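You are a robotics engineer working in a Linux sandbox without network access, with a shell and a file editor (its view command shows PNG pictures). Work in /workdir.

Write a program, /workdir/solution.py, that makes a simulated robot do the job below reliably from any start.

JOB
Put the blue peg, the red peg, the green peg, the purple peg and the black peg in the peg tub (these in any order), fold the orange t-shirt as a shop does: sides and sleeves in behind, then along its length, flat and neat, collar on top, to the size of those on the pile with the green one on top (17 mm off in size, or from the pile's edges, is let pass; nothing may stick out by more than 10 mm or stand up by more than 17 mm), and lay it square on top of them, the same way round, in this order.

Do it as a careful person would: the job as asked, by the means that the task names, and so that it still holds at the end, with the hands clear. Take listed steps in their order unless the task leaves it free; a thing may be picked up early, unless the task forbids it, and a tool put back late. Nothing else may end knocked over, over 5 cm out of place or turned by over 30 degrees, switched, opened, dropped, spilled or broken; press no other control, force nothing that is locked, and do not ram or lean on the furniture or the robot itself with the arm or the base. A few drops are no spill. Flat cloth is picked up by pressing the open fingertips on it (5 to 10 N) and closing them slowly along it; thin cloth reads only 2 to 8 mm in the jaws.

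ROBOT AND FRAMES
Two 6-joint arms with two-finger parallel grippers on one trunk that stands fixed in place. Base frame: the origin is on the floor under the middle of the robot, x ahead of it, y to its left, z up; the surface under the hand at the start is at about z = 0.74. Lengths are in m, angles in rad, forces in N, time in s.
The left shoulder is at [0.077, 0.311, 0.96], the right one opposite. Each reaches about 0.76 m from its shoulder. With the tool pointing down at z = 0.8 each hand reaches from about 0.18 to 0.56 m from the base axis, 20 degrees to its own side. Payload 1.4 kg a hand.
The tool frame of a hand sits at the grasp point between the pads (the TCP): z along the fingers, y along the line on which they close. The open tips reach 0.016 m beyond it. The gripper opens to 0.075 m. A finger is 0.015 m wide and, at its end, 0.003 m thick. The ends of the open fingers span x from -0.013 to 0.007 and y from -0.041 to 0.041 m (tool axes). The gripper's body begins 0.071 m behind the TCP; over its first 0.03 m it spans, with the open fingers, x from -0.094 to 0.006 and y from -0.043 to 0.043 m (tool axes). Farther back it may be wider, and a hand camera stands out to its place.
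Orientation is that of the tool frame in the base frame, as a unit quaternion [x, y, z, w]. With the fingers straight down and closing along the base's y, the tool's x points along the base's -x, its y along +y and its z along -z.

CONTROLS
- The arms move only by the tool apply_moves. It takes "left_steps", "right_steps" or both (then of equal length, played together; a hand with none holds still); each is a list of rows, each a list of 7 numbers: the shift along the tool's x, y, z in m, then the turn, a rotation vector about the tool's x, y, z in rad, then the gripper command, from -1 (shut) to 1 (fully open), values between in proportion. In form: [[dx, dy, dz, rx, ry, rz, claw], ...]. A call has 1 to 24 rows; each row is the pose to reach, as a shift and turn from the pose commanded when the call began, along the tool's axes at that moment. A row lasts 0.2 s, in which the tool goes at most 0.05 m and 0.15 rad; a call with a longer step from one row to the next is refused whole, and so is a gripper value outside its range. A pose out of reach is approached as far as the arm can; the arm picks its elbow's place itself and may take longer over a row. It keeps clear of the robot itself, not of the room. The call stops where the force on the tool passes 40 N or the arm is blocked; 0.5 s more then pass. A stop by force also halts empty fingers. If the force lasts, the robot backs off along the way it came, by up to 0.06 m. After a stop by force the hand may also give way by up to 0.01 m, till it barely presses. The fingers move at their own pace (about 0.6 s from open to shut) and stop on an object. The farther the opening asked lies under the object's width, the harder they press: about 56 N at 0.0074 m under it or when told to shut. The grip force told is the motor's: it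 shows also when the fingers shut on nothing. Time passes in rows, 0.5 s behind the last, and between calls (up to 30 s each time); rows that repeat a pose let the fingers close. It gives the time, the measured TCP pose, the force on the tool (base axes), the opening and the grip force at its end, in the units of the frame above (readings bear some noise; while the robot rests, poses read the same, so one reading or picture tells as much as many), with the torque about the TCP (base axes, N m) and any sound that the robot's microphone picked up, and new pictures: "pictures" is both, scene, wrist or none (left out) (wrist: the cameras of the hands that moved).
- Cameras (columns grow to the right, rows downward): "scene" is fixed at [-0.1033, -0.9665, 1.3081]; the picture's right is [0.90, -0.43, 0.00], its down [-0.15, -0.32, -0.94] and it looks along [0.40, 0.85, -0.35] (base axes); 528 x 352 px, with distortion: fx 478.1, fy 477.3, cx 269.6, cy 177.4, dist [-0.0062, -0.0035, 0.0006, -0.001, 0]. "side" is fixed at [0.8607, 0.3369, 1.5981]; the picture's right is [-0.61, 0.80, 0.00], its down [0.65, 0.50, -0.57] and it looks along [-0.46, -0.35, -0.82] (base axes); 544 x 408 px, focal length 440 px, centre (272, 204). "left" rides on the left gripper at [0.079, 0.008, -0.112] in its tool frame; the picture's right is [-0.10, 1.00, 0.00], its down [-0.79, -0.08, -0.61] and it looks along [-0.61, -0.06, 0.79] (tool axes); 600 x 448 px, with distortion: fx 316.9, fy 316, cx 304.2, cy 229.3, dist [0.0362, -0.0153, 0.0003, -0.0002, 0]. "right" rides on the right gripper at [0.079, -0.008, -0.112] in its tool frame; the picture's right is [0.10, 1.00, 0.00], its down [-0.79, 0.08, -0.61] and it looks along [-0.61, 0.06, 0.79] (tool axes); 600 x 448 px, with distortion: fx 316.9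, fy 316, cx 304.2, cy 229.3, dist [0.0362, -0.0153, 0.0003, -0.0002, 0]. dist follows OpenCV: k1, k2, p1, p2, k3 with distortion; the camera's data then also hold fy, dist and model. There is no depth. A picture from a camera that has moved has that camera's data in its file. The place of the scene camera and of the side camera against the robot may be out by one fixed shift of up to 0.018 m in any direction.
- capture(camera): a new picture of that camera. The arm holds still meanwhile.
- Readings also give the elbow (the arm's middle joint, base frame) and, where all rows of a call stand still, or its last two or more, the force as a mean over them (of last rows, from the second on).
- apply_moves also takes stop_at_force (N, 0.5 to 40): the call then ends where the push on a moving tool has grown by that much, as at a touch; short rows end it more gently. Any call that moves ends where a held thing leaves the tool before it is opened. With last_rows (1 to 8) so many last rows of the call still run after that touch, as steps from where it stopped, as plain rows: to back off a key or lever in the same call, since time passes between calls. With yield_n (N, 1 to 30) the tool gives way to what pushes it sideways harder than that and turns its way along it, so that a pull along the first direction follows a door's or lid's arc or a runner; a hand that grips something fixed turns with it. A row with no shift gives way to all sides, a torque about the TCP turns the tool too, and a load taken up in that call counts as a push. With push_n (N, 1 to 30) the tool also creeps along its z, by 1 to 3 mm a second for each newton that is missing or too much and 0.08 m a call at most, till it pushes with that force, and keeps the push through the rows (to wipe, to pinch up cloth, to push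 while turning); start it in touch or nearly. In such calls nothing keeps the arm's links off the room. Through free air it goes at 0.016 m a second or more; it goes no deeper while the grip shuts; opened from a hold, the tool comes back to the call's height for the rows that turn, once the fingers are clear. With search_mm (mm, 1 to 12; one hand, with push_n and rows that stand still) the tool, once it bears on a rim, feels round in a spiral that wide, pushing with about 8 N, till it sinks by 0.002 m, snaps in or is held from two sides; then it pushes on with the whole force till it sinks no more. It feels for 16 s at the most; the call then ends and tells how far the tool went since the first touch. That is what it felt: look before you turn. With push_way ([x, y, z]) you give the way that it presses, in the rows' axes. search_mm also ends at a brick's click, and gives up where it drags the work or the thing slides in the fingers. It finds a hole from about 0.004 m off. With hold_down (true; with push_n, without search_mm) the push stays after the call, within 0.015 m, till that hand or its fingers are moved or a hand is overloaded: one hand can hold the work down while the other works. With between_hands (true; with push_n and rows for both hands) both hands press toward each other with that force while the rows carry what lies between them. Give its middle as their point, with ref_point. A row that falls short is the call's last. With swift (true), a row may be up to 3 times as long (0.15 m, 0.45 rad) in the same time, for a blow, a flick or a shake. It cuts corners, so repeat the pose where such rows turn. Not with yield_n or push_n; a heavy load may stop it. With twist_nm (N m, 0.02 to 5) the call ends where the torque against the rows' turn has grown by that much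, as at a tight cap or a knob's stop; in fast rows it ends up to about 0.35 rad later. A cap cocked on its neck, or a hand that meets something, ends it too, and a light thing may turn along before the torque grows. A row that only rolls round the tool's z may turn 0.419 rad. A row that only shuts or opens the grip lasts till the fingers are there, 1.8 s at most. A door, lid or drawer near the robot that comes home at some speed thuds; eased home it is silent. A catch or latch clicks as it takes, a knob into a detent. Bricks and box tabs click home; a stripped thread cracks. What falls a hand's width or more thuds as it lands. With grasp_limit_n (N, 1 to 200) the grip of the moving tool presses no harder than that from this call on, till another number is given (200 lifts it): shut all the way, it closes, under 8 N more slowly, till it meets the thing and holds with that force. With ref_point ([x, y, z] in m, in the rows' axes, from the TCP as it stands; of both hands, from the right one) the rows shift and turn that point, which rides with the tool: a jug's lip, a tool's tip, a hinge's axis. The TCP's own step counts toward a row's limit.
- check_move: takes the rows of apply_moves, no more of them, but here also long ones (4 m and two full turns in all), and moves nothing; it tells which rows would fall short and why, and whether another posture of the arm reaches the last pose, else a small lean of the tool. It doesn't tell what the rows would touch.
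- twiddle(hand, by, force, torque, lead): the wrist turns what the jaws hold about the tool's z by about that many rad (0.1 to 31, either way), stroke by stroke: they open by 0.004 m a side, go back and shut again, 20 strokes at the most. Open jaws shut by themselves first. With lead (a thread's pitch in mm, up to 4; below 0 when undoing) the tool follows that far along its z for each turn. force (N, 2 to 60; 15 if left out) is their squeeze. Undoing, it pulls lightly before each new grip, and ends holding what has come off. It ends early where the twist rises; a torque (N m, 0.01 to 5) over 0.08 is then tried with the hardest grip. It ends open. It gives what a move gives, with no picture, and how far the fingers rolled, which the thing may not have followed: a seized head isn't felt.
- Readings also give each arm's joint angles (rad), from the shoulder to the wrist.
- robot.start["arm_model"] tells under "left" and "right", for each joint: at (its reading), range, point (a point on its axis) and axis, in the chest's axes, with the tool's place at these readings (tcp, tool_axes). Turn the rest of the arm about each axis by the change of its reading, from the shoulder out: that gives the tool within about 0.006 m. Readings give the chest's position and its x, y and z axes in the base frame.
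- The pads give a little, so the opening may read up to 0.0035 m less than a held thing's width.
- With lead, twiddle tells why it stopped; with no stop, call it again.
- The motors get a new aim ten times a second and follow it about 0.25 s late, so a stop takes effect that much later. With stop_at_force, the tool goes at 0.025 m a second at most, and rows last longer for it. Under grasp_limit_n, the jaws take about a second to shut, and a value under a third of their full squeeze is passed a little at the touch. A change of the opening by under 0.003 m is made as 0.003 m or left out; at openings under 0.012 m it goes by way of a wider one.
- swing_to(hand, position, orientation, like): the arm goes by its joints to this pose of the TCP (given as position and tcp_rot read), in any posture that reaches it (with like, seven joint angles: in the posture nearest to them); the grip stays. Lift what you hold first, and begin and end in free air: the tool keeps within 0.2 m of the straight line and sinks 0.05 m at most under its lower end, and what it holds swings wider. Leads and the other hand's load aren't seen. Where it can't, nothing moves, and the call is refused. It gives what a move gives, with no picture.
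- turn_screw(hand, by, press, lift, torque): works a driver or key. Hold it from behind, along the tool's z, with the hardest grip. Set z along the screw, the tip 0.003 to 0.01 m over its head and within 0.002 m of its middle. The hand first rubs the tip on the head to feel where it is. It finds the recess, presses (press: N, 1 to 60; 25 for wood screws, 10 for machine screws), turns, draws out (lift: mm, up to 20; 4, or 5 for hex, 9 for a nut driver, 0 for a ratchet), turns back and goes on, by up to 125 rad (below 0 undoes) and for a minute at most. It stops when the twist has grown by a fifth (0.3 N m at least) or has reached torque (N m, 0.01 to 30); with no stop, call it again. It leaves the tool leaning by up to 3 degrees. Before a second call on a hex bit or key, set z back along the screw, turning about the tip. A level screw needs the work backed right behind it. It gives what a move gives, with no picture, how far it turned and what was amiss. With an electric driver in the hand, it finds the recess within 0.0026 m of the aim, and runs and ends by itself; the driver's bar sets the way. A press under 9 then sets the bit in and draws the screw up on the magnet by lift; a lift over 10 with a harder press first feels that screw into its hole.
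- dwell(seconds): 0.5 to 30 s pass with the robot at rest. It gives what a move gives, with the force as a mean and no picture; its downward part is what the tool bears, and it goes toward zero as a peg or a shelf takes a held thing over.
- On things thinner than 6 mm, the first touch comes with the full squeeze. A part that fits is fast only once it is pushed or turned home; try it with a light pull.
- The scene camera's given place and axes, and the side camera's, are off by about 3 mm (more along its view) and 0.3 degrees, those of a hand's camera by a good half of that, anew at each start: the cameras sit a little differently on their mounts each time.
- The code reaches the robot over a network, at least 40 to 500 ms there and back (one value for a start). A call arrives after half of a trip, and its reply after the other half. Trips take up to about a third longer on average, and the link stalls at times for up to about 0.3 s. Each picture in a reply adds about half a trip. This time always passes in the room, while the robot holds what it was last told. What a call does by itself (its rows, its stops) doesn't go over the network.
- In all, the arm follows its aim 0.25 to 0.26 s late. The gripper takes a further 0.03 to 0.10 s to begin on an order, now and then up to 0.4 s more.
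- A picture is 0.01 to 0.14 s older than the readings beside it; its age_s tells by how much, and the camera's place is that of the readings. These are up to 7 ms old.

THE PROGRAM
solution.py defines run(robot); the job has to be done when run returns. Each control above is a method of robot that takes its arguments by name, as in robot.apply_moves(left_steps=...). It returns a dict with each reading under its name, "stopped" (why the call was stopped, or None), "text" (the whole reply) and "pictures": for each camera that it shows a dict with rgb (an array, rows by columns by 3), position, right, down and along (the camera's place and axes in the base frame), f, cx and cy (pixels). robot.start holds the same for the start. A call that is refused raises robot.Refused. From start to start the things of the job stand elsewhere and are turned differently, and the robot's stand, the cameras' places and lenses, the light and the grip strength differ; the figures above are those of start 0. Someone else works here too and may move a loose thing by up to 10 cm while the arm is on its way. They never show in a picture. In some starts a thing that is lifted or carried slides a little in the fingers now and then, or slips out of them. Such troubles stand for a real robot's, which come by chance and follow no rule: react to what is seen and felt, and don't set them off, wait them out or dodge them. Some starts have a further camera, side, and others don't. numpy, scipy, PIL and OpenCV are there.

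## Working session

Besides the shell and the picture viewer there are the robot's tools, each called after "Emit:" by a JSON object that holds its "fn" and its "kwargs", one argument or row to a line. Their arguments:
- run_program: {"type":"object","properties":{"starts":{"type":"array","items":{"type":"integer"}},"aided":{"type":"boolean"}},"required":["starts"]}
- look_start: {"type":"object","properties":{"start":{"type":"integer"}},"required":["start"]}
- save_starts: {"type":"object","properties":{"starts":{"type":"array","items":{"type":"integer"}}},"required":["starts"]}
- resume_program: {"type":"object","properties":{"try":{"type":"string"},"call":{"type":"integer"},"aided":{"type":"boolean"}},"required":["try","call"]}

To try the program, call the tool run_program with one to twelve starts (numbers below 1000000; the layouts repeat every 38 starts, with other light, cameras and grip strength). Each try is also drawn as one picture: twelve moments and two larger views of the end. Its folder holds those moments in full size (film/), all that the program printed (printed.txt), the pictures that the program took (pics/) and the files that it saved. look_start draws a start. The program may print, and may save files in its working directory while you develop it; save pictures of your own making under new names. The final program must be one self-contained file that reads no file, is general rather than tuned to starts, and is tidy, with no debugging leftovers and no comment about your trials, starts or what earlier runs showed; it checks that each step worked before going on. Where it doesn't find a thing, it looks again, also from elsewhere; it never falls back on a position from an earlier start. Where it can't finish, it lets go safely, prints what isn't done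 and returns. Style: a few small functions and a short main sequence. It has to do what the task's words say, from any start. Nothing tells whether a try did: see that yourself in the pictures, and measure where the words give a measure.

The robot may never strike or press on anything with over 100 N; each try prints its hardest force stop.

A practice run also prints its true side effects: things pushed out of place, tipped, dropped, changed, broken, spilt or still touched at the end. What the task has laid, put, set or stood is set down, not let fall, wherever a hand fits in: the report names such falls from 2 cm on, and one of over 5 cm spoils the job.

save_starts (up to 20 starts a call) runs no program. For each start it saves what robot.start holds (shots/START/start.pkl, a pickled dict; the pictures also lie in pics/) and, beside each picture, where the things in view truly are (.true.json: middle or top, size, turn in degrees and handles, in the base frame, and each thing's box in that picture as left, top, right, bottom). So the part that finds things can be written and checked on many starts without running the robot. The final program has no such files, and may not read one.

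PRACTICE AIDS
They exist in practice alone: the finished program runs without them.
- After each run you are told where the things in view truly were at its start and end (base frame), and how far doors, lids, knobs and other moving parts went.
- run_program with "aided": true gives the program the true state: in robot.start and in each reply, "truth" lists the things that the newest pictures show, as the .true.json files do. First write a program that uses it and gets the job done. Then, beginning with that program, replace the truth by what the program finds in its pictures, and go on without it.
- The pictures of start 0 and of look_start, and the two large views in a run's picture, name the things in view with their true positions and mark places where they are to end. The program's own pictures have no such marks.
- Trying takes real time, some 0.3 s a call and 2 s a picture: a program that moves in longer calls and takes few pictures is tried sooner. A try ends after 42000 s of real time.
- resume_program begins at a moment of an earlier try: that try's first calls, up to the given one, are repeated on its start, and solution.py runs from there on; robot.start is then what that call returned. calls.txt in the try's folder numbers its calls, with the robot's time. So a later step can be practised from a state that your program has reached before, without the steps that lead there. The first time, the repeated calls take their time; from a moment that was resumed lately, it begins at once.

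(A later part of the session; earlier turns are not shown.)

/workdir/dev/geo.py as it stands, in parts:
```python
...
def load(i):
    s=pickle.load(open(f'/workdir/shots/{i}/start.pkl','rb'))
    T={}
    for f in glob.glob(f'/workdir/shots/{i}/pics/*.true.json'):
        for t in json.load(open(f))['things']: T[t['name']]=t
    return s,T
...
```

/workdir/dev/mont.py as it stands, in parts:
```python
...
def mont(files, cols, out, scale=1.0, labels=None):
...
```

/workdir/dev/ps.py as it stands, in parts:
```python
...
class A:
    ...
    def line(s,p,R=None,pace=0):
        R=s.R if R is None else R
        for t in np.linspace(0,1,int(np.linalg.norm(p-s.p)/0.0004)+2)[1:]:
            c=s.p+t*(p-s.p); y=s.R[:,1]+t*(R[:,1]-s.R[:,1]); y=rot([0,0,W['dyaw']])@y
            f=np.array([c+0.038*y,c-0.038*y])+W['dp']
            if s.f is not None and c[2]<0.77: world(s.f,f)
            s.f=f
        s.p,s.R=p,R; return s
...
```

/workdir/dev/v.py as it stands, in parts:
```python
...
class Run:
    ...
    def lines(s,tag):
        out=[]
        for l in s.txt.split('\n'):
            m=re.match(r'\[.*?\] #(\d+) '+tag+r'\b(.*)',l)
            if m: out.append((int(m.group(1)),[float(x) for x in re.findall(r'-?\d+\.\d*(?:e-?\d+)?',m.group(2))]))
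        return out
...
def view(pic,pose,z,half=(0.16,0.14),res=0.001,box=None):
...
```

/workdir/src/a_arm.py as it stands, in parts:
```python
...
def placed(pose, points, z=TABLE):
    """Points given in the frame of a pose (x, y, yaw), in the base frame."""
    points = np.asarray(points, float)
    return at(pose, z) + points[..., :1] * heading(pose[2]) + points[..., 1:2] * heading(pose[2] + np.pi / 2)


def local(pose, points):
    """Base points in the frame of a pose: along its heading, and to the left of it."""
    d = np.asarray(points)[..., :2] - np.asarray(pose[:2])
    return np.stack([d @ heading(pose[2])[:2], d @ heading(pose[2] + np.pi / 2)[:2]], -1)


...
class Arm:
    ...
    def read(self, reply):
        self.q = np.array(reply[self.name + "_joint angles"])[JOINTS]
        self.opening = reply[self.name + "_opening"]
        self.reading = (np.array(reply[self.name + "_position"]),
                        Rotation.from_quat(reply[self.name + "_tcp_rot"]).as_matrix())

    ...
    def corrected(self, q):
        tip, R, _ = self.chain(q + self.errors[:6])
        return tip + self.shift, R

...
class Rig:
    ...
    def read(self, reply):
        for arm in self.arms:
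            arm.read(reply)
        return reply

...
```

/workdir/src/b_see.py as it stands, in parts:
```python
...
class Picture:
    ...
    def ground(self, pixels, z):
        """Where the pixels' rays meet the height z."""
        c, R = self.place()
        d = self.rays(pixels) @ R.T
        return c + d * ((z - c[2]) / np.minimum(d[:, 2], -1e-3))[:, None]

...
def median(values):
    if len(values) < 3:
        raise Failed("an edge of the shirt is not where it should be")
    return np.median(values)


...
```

View /workdir/dev/a.png

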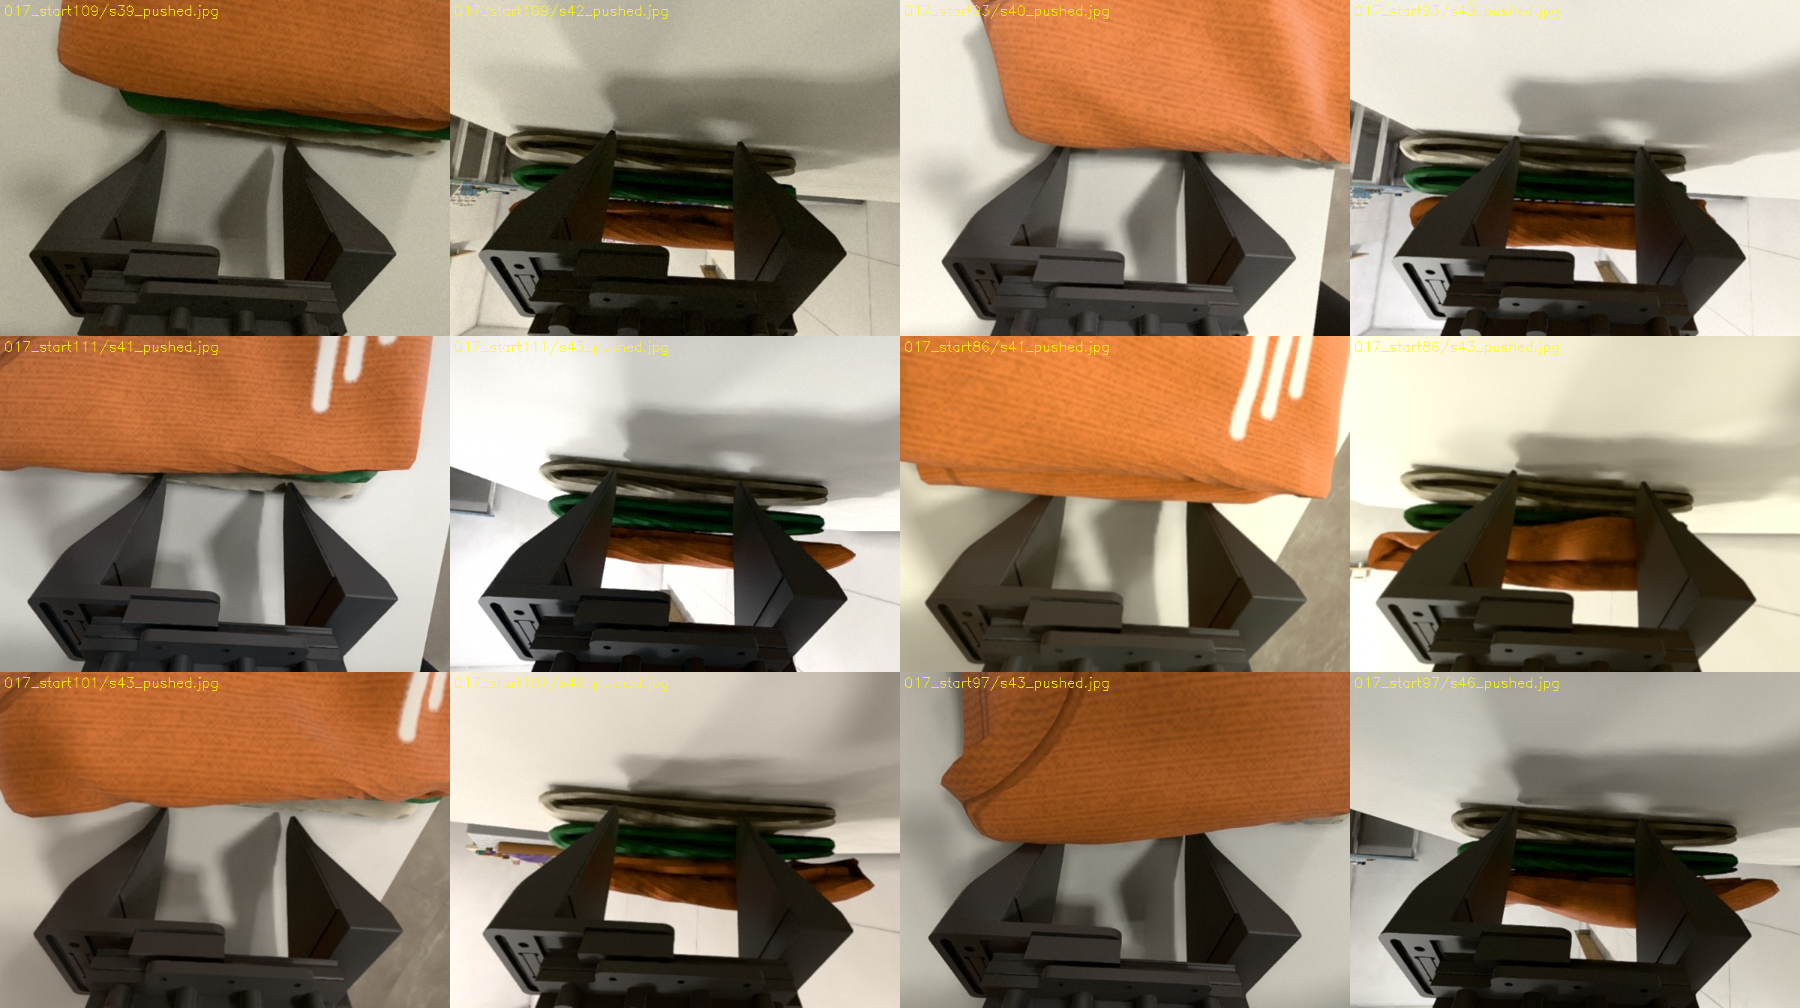

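```bash
cd /workdir; cat > dev/v6.py <<'E'
exec(open('/workdir/dev/v.py').read())
F=[];L=[]
for d in sorted(glob.glob('/workdir/runs/'+sys.argv[1])):
    r=Run(d.split('/')[-1])
    if not r.lines('LAID'): continue
    c=r.lines('LAID')[0][0]; pc=r.lines('probe')[0][0]; kc,pk=[(k,v) for k,v in r.lines('packet') if pc<k<c-8][-1]
    to=[k for k,v in r.lines('touch') if pc<k<c][-2:]
    for h,k in zip(('right','left'),to):
        pic=r.pic(k+1,h); a=pic.arm; tip,R=a.corrected(pic.q); pose=np.r_[tip[:2],pk[2]-np.pi]
        im=view(pic,pose,tip[2],half=(0.05,0.05),res=0.0004)
        for s in(-1,1):
            l=local(pose,tip+s*0.0225*R[:,1]); cv2.circle(im,(int((0.05-l[1])/0.0004),int((0.05-l[0])/0.0004)),3,(0,255,0),-1)
        F.append(im); L.append(r.name[4:]+' '+h)
mont(F,8,'/workdir/dev/a.png',1,L)
E
python3 dev/v6.py '017*'
```

```text
(no output)
```

View /workdir/dev/a.png

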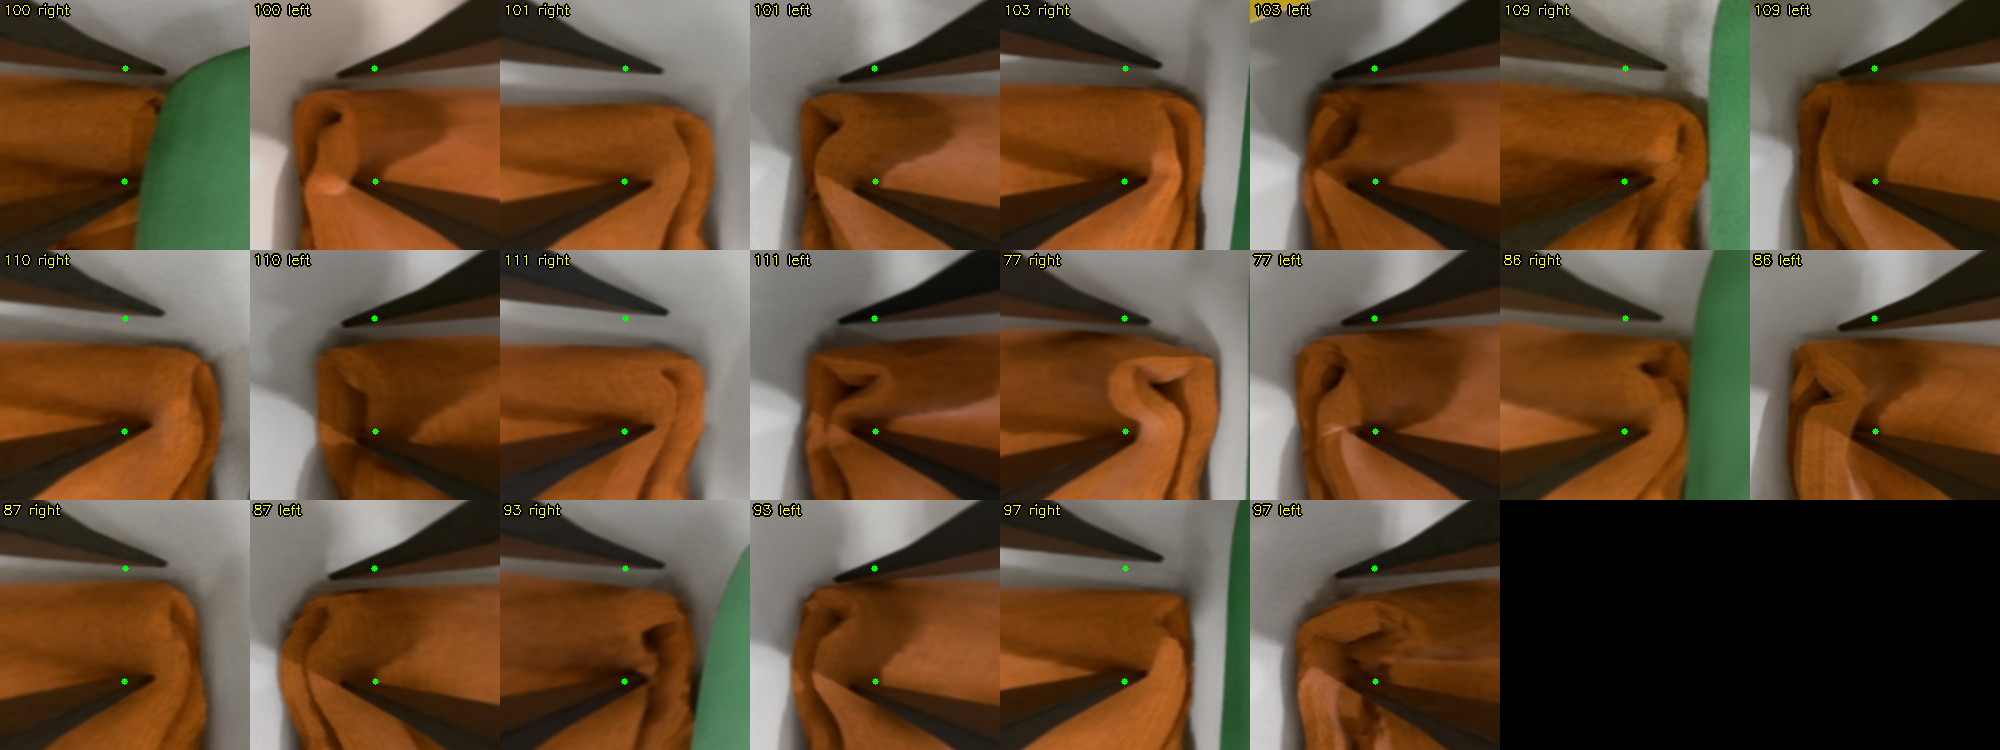

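```bash
cd /workdir; cat > dev/v7.py <<'E'
exec(open('/workdir/dev/v.py').read())
F=[];L=[]
for d in sorted(glob.glob('/workdir/runs/'+sys.argv[1])):
    r=Run(d.split('/')[-1])
    if not r.lines('LAID'): continue
    c=r.lines('LAID')[0][0]; pile=np.array([v for k,v in r.lines('pile') if k<c][-1][:3])
    ca=[k for k,v in r.lines('carried') if k<c][-2:]; pr={h:r.lines('probe '+h)[-1] for h in('right','left')}
    for h in('left','right'):
      for pic in (r.pic(pr[h][0],h),r.pic(ca[1]+1,h)):
        a=pic.arm; tip,R=a.corrected(pic.q); pose=np.r_[placed(pile,(-0.09,a.side*0.07))[:2],pile[2]]
        im=view(pic,pose,0.77,half=(0.05,0.05),res=0.0004)
        l=local(pose,tip); cv2.circle(im,(int((0.05-l[1])/0.0004),int((0.05-l[0])/0.0004)),3,(0,255,0),-1)
        y=int((0.05+0.018-pr[h][1][0])/0.0004); cv2.line(im,(0,y),(250,y),(0,0,255),1)
        F.append(im); L.append(r.name[4:]+' '+h)
mont(F,8,'/workdir/dev/a.png',1,L)
E
python3 dev/v7.py '017*'
```

```text
(no output)
```

View /workdir/dev/a.png

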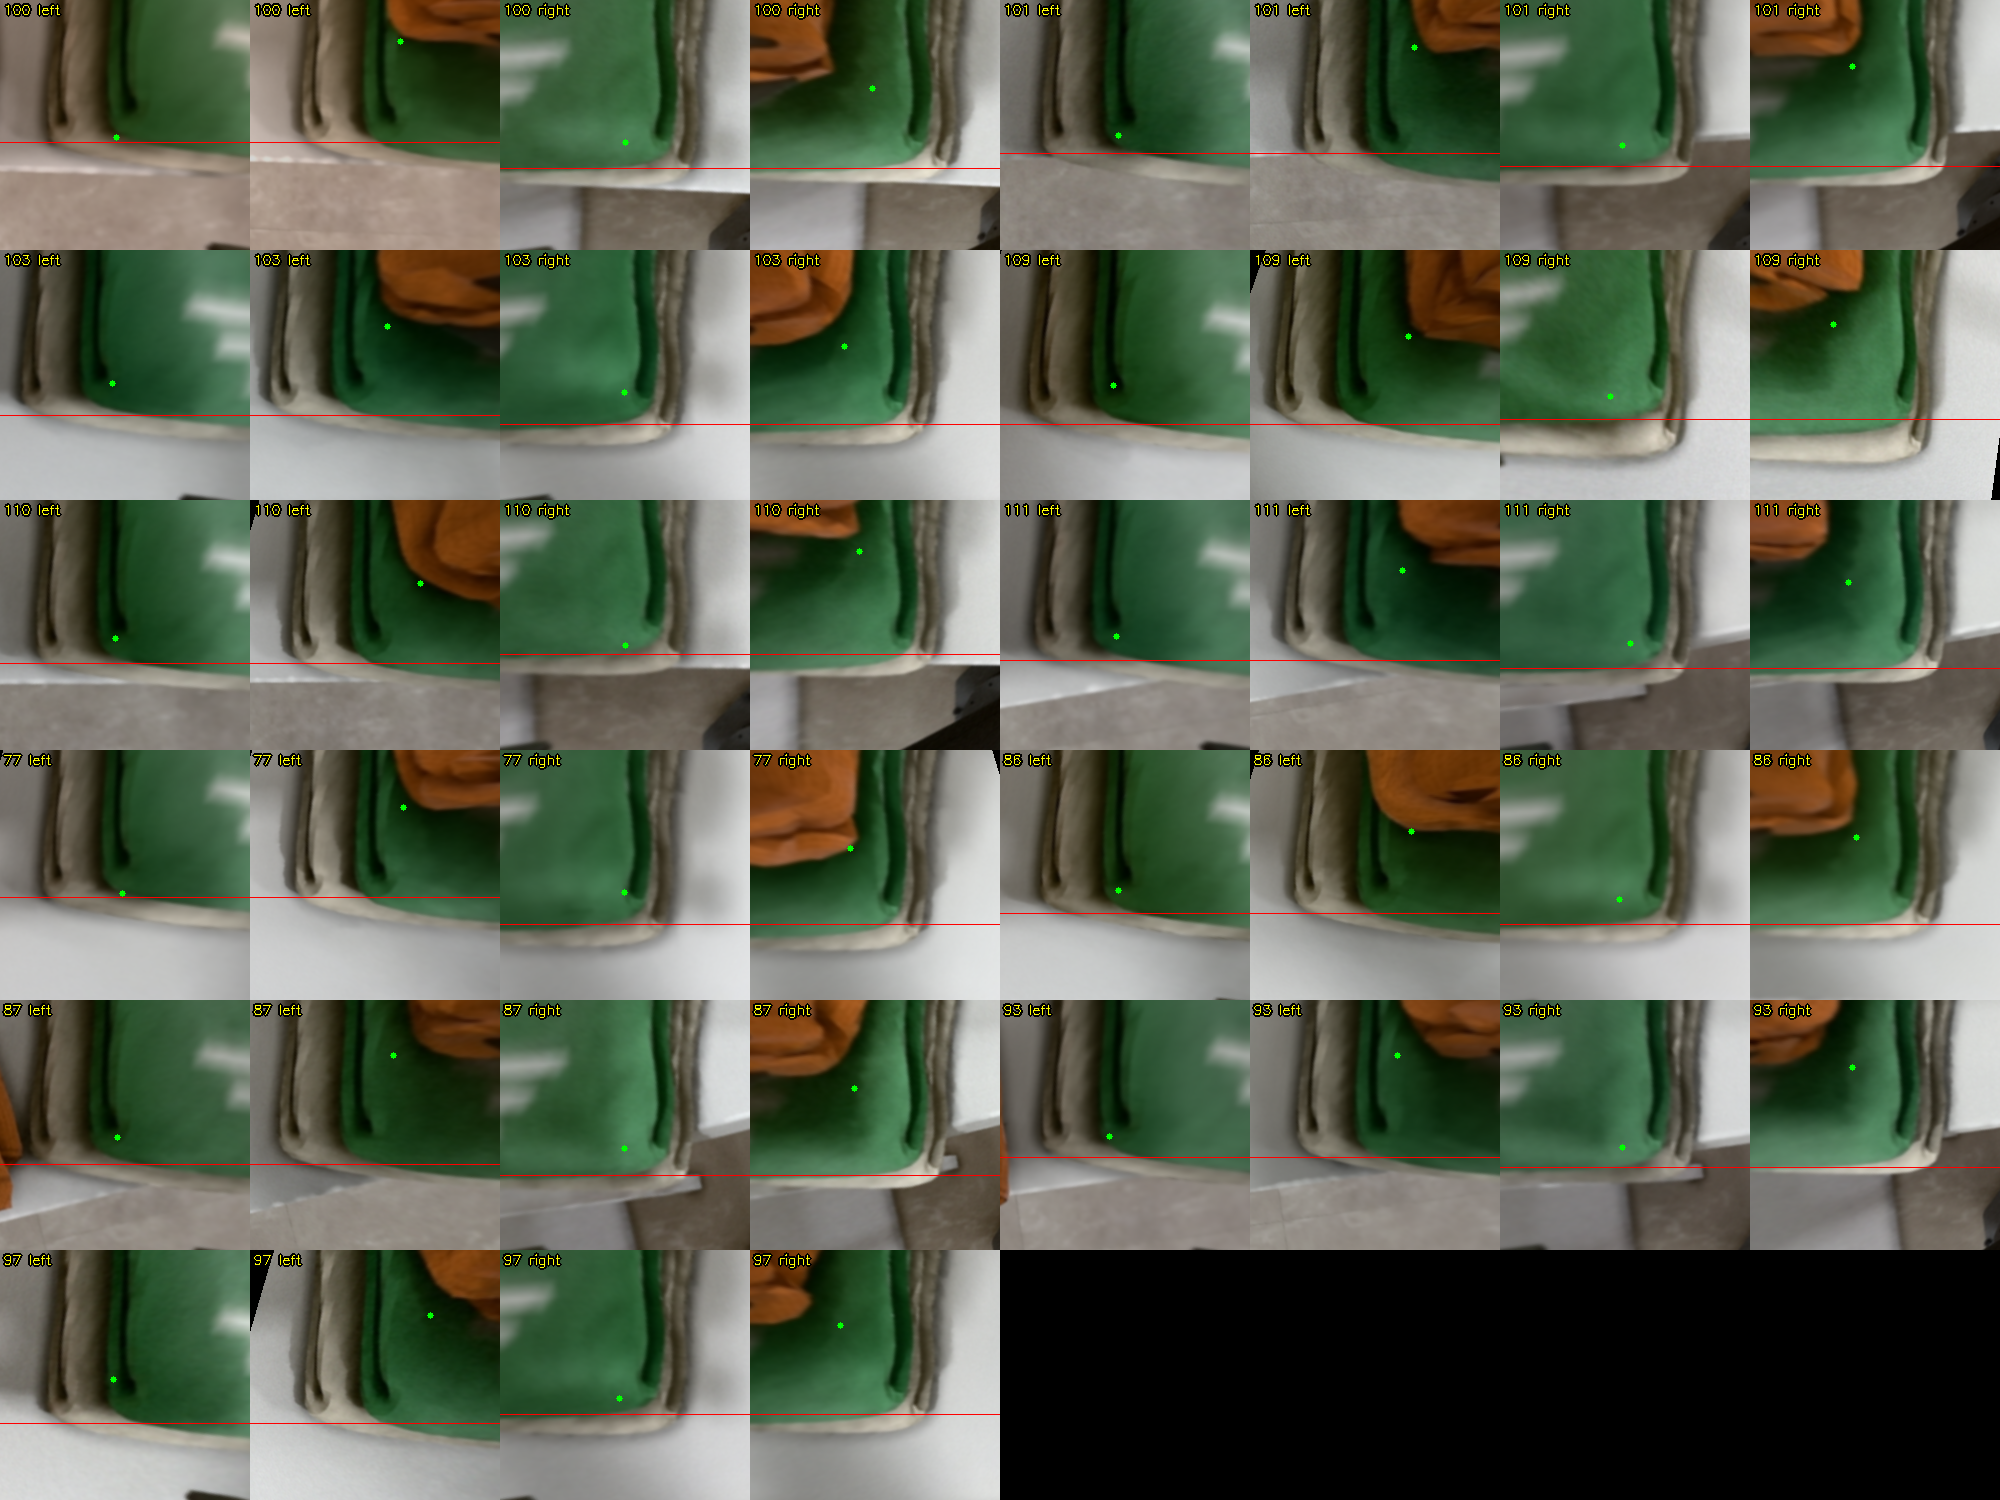

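```bash
cd /workdir; cat > dev/h8.py <<'E'
exec(open('/workdir/dev/v.py').read())
rows=[]
for d in sorted(glob.glob('/workdir/runs/'+sys.argv[1])):
    r=Run(d.split('/')[-1])
    if not r.lines('LAID'): continue
    c,l=r.lines('LAID')[0]; pc=r.lines('probe')[0][0]; pile=np.array([v for k,v in r.lines('pile') if k<c][-1][:3])
    g=[v for k,v in r.lines('grip (?:right|left)') if pc<k<c][-2:]; kc,pk=[(k,v) for k,v in r.lines('packet') if pc<k<c-8][-1]
    o=r.pic(c); O=local(pile,o.ground(o.cloth,0.794))
    sh=[v for k,v in r.lines('shut') if pc<k<c][-2:]; to=[v for k,v in r.lines('touch') if pc<k<c][-2:]; dn=[v for k,v in r.lines('down') if pc<k<c][-2:][::-1]
    for i,(h,s) in enumerate((('right',-1),('left',1))):
        pr=r.lines('probe '+h)[-1][1]
        u=np.median(O[(O[:,0]<-0.07)&(np.abs(O[:,1]-s*0.055)<0.012),0]); v=s*np.median(O[(s*O[:,1]>0.06)&(np.abs(O[:,0]+0.08)<0.01),1])
        rows.append([s,(u-g[i][0]+0)*1e3,(v-abs(g[i][1])-0.022)*1e3,g[i][0]*1e3,pr[0]*1e3,s*pr[1]*1e3,g[i][2]*1e3,s*g[i][3]*1e3,*to[i][:3],*sh[i][:3],sh[i][-2]*1e3,*dn[i][:3],dn[i][-3],to[i][-3]])
        print(r.name[4:].ljust(4),np.round(rows[-1],0).astype(int))
N='s du dv gripu probeu probev hovu hovv tx ty tz sx sy sz open dx dy dz dFz tFz'.split(); print(N)
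R=np.array(rows)
for s in(-1,1): print(R[R[:,0]==s].mean(0).round(1)); R[R[:,0]==s,1:]-=R[R[:,0]==s,1:].mean(0)
print(R.std(0).round(1))
for j in(1,2): print(N[j],{n:round(float(x),2) for n,x in zip(N,np.corrcoef(R.T)[j])})
E
python3 dev/h8.py '017*'
```

```text
100  [  -1  -10  -11 -106    1    0   -8   -4   -3   -2    5    8    2    8    7   -2    1   -1    0   10]
100  [   1    2    1 -110   11  -13   -6  -12   -2    0    9    9   -2   11    6    1   -2    1    1   10]
101  [  -1    4   -4 -107    2   -2   -3  -10    5    3    8   17    6   10    5   -2    1    0    1   10]
101  [   1    2   -9 -109    7  -12   -2   -5   -1    2    8   11   -3   10    7    0   -4    3   -1   10]
103  [  -1    3   -9 -110   -2   -8   -7   -6   -2    0    6   11    4    8    5   -1    1    1   -1   11]
103  [   1    3    2 -113    2   -3  -12   -5   -4    2    4    9   -1    7    8    1   -2   -1   -3   12]
109  [  -1   -2   -8 -103    0   -4   -1  -12   -2    0    8   10    3   10    6   -2    2   -1   -1   13]
109  [   1    1    3 -113   -2   -8   -8    0   -3    2    7   11   -2    9    7    2    0    1    2   11]
110  [  -1    8   -2 -106    6   -5   -2  -12    2   -1    9   13    3   12    6    3    0    1    1   11]
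110  [   1   -4   -1 -113    2   -9  -13    8   -3   -1   -1    6   -2    2    8    2   -2    0   -2    5]
111  [  -1    7   -4 -107    0   -4   -4   -4    2    1    7   13    3    9    8    1    2    1   -1    8]
111  [   1    5   -2 -111    4   -8  -10   -8   -3    0    6   10   -2    7    8    0   -1   -1   -2   10]
77   [  -1   -5   -7 -111   -2  -11  -13  -17   -1   -1   12   13    3   15    6    0    2    1    2   14]
77   [   1    3   -1 -111    9  -11   -7  -16   -5    2    7    7    0   10    8    2   -5    3    0   12]
86   [  -1   -7  -14 -107   -2   -3   -4   -2   -2    1    5   10    2    8    7   -1    1    0   -3   10]
86   [   1   -4    8 -117    2  -12  -11  -18    2   -1    9   15   -5   11    7    2   -4    3   -1   10]
87   [  -1    3   -5 -107   -2   -2   -3   -5   -1    1    7   11    2   10    7    1    1    1    0    9]
87   [   1   11   -5 -109    2   -7  -14   -3    3   -2    8   14   -4   10    6    3   -4    3   -1   11]
93   [  -1   -3   -8 -102    1   -3   -1   -6   -1    1    4   12    4    8    7    1    0    1    3    9]
93   [   1    9   -4 -113    5  -11   -7  -10   -5    3    8    9    1   11    8    7   -1    4    0   12]
97   [  -1    6   -9 -105    2   -5    0   -3   -2    0    2   10    1    5    5    1    0   -1   -2   10]
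97   [   1   -4    2 -108   -1  -14  -20   -2    2   -1    6   15   -4    8    7    0    2    0    0   10]
['s', 'du', 'dv', 'gripu', 'probeu', 'probev', 'hovu', 'hovv', 'tx', 'ty', 'tz', 'sx', 'sy', 'sz', 'open', 'dx', 'dy', 'dz', 'dFz', 'tFz']
[  -1.     0.3   -7.4 -106.7    0.5   -4.1   -4.    -7.5   -0.5    0.2    6.7   11.7    3.1    9.2    6.2   -0.2    1.2    0.2   -0.2   10.5]
[   1.     2.2   -0.5 -111.4    3.8   -9.9  -10.    -6.4   -1.6    0.6    6.4   10.7   -2.1    8.7    7.4    1.8   -2.2    1.5   -0.6   10.2]
[1.  5.2 3.9 2.5 3.1 3.  4.1 5.9 2.5 1.3 2.7 2.6 1.5 2.6 0.8 1.6 1.5 1.2 1.4 1.8]
du {'s': 0.0, 'du': 1.0, 'dv': 0.04, 'gripu': 0.16, 'probeu': 0.35, 'probev': 0.15, 'hovu': 0.4, 'hovv': -0.1, 'tx': 0.2, 'ty': 0.27, 'tz': 0.14, 'sx': 0.18, 'sy': 0.28, 'sz': 0.12, 'open': -0.17, 'dx': 0.47, 'dy': -0.21, 'dz': 0.28, 'dFz': -0.08, 'tFz': 0.14}
dv {'s': 0.0, 'du': 0.04, 'dv': 1.0, 'gripu': -0.36, 'probeu': -0.04, 'probev': -0.03, 'hovu': -0.14, 'hovv': -0.32, 'tx': 0.37, 'ty': -0.06, 'tz': 0.18, 'sx': 0.4, 'sy': -0.04, 'sz': 0.21, 'open': -0.09, 'dx': 0.15, 'dy': 0.15, 'dz': -0.11, 'dFz': 0.33, 'tFz': -0.04}
```

```bash
cd /workdir; cat > dev/h9.py <<'E'
exec(open('/workdir/dev/v.py').read())
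R=[];F=[];L=[]
for d in sorted(glob.glob('/workdir/runs/'+sys.argv[1])):
    r=Run(d.split('/')[-1])
    if not os.path.exists(r.d+'/strip.pkl'): continue
    n,_,_,kw=pickle.load(open(r.d+'/strip.pkl','rb')); O=kw['outline']; st=[0.04,0.13,0.22,0.28,0.34,0.38,0.41]
    e=lambda u,s:np.median([v for v in s*O[np.abs(O[:,0]-u)<0.012,1] if v>0.06] or [np.nan])
    a,b=(np.array([e(u,s) for u in st])*1e3 for s in(-1,1)); R.append(np.r_[a,b,a+b]); print(r.name[4:].ljust(4),a.round(),b.round(),(a+b).round())
    F.append(view(r.pic(n),np.r_[placed(kw['shirt'],(0.225,0))[:2],kw['shirt'][2]],0.746,half=(0.25,0.13),box=(0.45,0.189))); L.append(r.name)
R=np.array(R); print(np.nanmean(R,0).round()); print(np.nanstd(R,0).round()); mont(F,6,'/workdir/dev/a.png',1,L)
E
sed -i '1a import os' dev/h9.py; python3 dev/h9.py '017*' 2>/dev/null
```

```text
100  [85. 87. 86. 85. 87. 86. 85.] [ 89.  94.  97.  96.  98.  98. 100.] [174. 182. 183. 181. 184. 185. 185.]
101  [92. 90. 87. 83. 79. 75. 74.] [78. 84. 85. 88. 92. 97. 98.] [169. 174. 171. 171. 172. 172. 173.]
103  [83. 84. 83. 82. 81. 80. 80.] [84. 86. 85. 88. 92. 94. 96.] [167. 170. 168. 169. 173. 174. 176.]
109  [84. 89. 90. 89. 90. 85. 87.] [92. 90. 87. 86. 85. 85. 83.] [176. 179. 177. 175. 175. 170. 170.]
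110  [87. 92. 95. 91. 88. 88. 86.] [88. 88. 85. 84. 86. 88. 86.] [176. 180. 180. 174. 174. 176. 172.]
111  [86. 85. 82. 82. 84. 85. 84.] [87. 89. 89. 90. 92. 90. 88.] [172. 174. 170. 172. 176. 174. 171.]
76   [82. 85. 85. 84. 84. 84. 82.] [ 89.  93.  93.  92.  96.  99. 100.] [171. 178. 178. 176. 180. 183. 183.]
77   [80. 81. 79. 77. 77. 76. 75.] [103. 104.  99.  97.  98.  97.  97.] [183. 185. 178. 174. 175. 172. 171.]
86   [65. 70. 73. 74. 76. 78. 79.] [113. 108.  98.  96.  95.  94.  94.] [178. 178. 171. 170. 171. 172. 173.]
87   [88. 90. 90. 88. 90. 89. 90.] [85. 90. 91. 91. 87. 92. 95.] [173. 180. 180. 179. 177. 182. 185.]
93   [84. 89. 91. 90. 93. 89. 91.] [86. 88. 89. 91. 94. 96. 97.] [170. 176. 180. 181. 188. 185. 188.]
97   [86. 84. 79. 76. 74. 73. 71.] [ 86.  89.  91.  95. 100. 103. 108.] [172. 173. 170. 171. 174. 175. 179.]
[ 83.  86.  85.  83.  84.  82.  82.  90.  92.  91.  91.  93.  94.  95. 173. 177. 176. 174. 177. 177. 177.]
[6. 6. 6. 5. 6. 6. 6. 9. 7. 5. 4. 5. 5. 7. 4. 4. 5. 4. 5. 5. 6.]
```

View /workdir/dev/a.png

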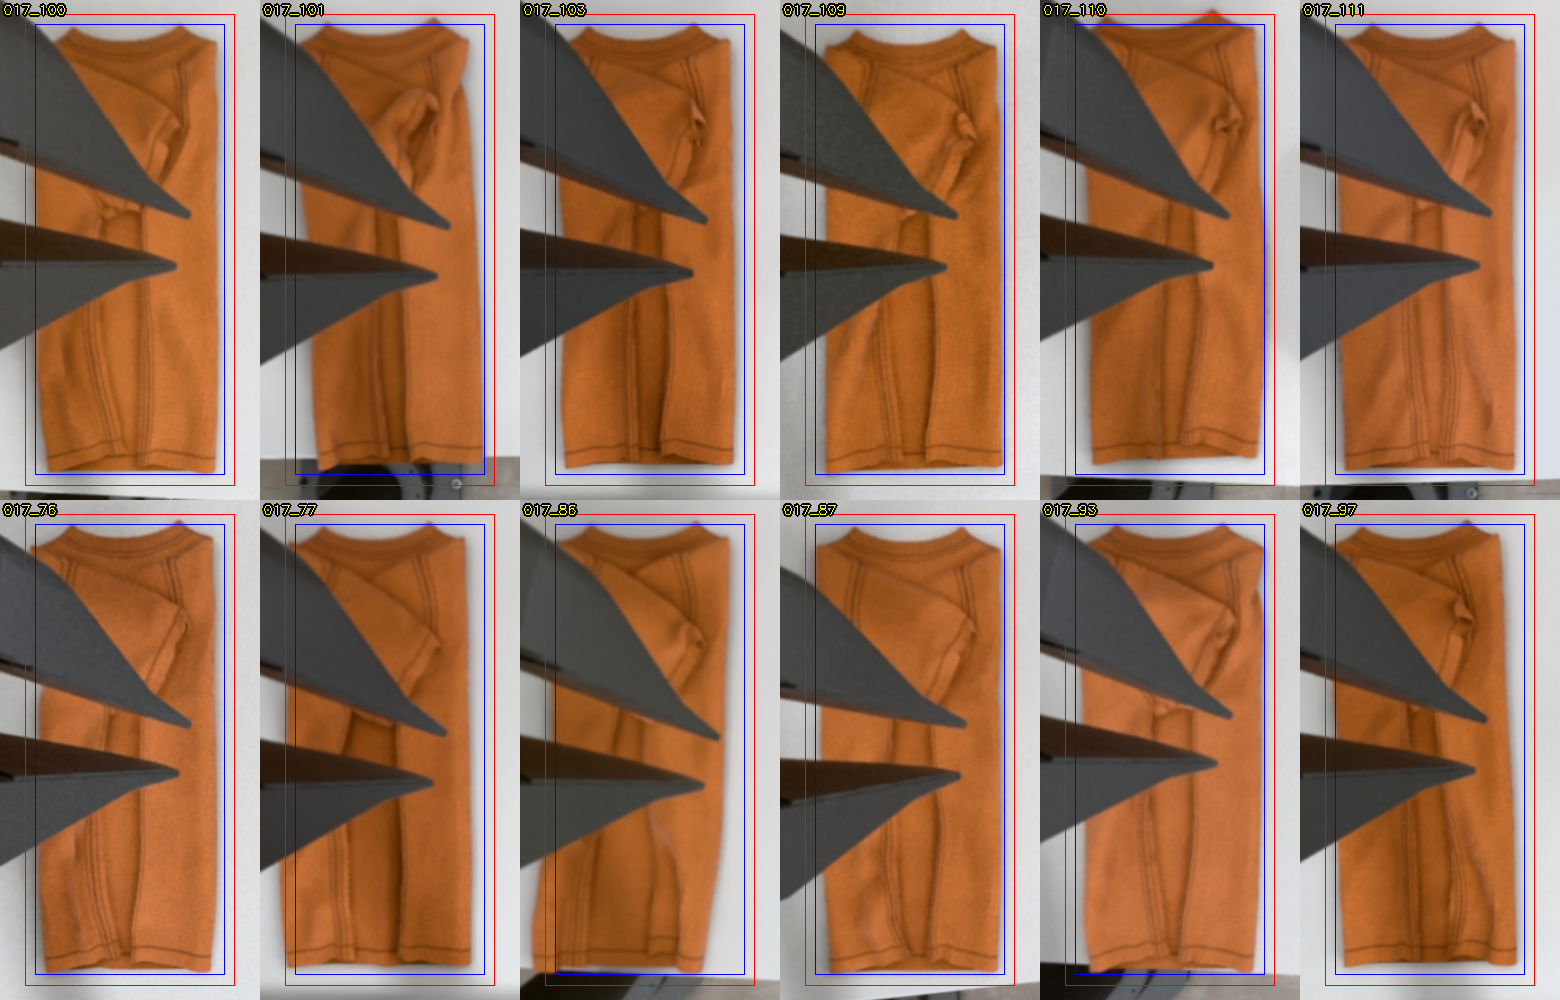

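```bash
cd /workdir; python3 - <<'E'
import glob,pickle,numpy as np
for d in sorted(glob.glob('runs/01[67]_*')):
    st,log=pickle.load(open(d+'/log.pkl','rb')); last={}; out=[]
    for i,(n,kw,r) in enumerate([('s',{},st)]+log):
        for t in r.get('truth') or []:
            p=np.array(t.get('centre',t.get('top'))); k=t['name']
            if k in last and 'orange' not in k and np.linalg.norm(p[:2]-last[k][:2])>0.02 and abs(p[2]-last[k][2])<0.003 and ('peg' in k and p[2]<0.75 and i<140 or i<200 and 'folded' in k):
                tub=last.get('peg tub')
                if k=='peg tub' or tub is None or np.linalg.norm(p[:2]-tub[:2])>0.06: out.append((i,k,(p-last[k])[:2].round(2).tolist()))
            last[k]=p
    print(d[5:],out)
E
grep -h RETRY runs/017_*/dev.txt | cut -c14-100
```

```text
016_start38 []
016_start39 []
016_start48 []
016_start49 []
016_start55 []
016_start59 []
016_start62 []
016_start63 []
016_start65 []
016_start71 []
016_start72 []
016_start73 []
017_start100 []
017_start101 []
017_start103 []
017_start109 []
017_start110 []
017_start111 []
017_start76 []
017_start77 []
017_start86 []
017_start87 []
017_start93 []
017_start97 []
#190 RETRY the shirt could not be pinched
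#172 RETRY the shirt could not be pinched
#190 RETRY the shirt could not be pinched
```

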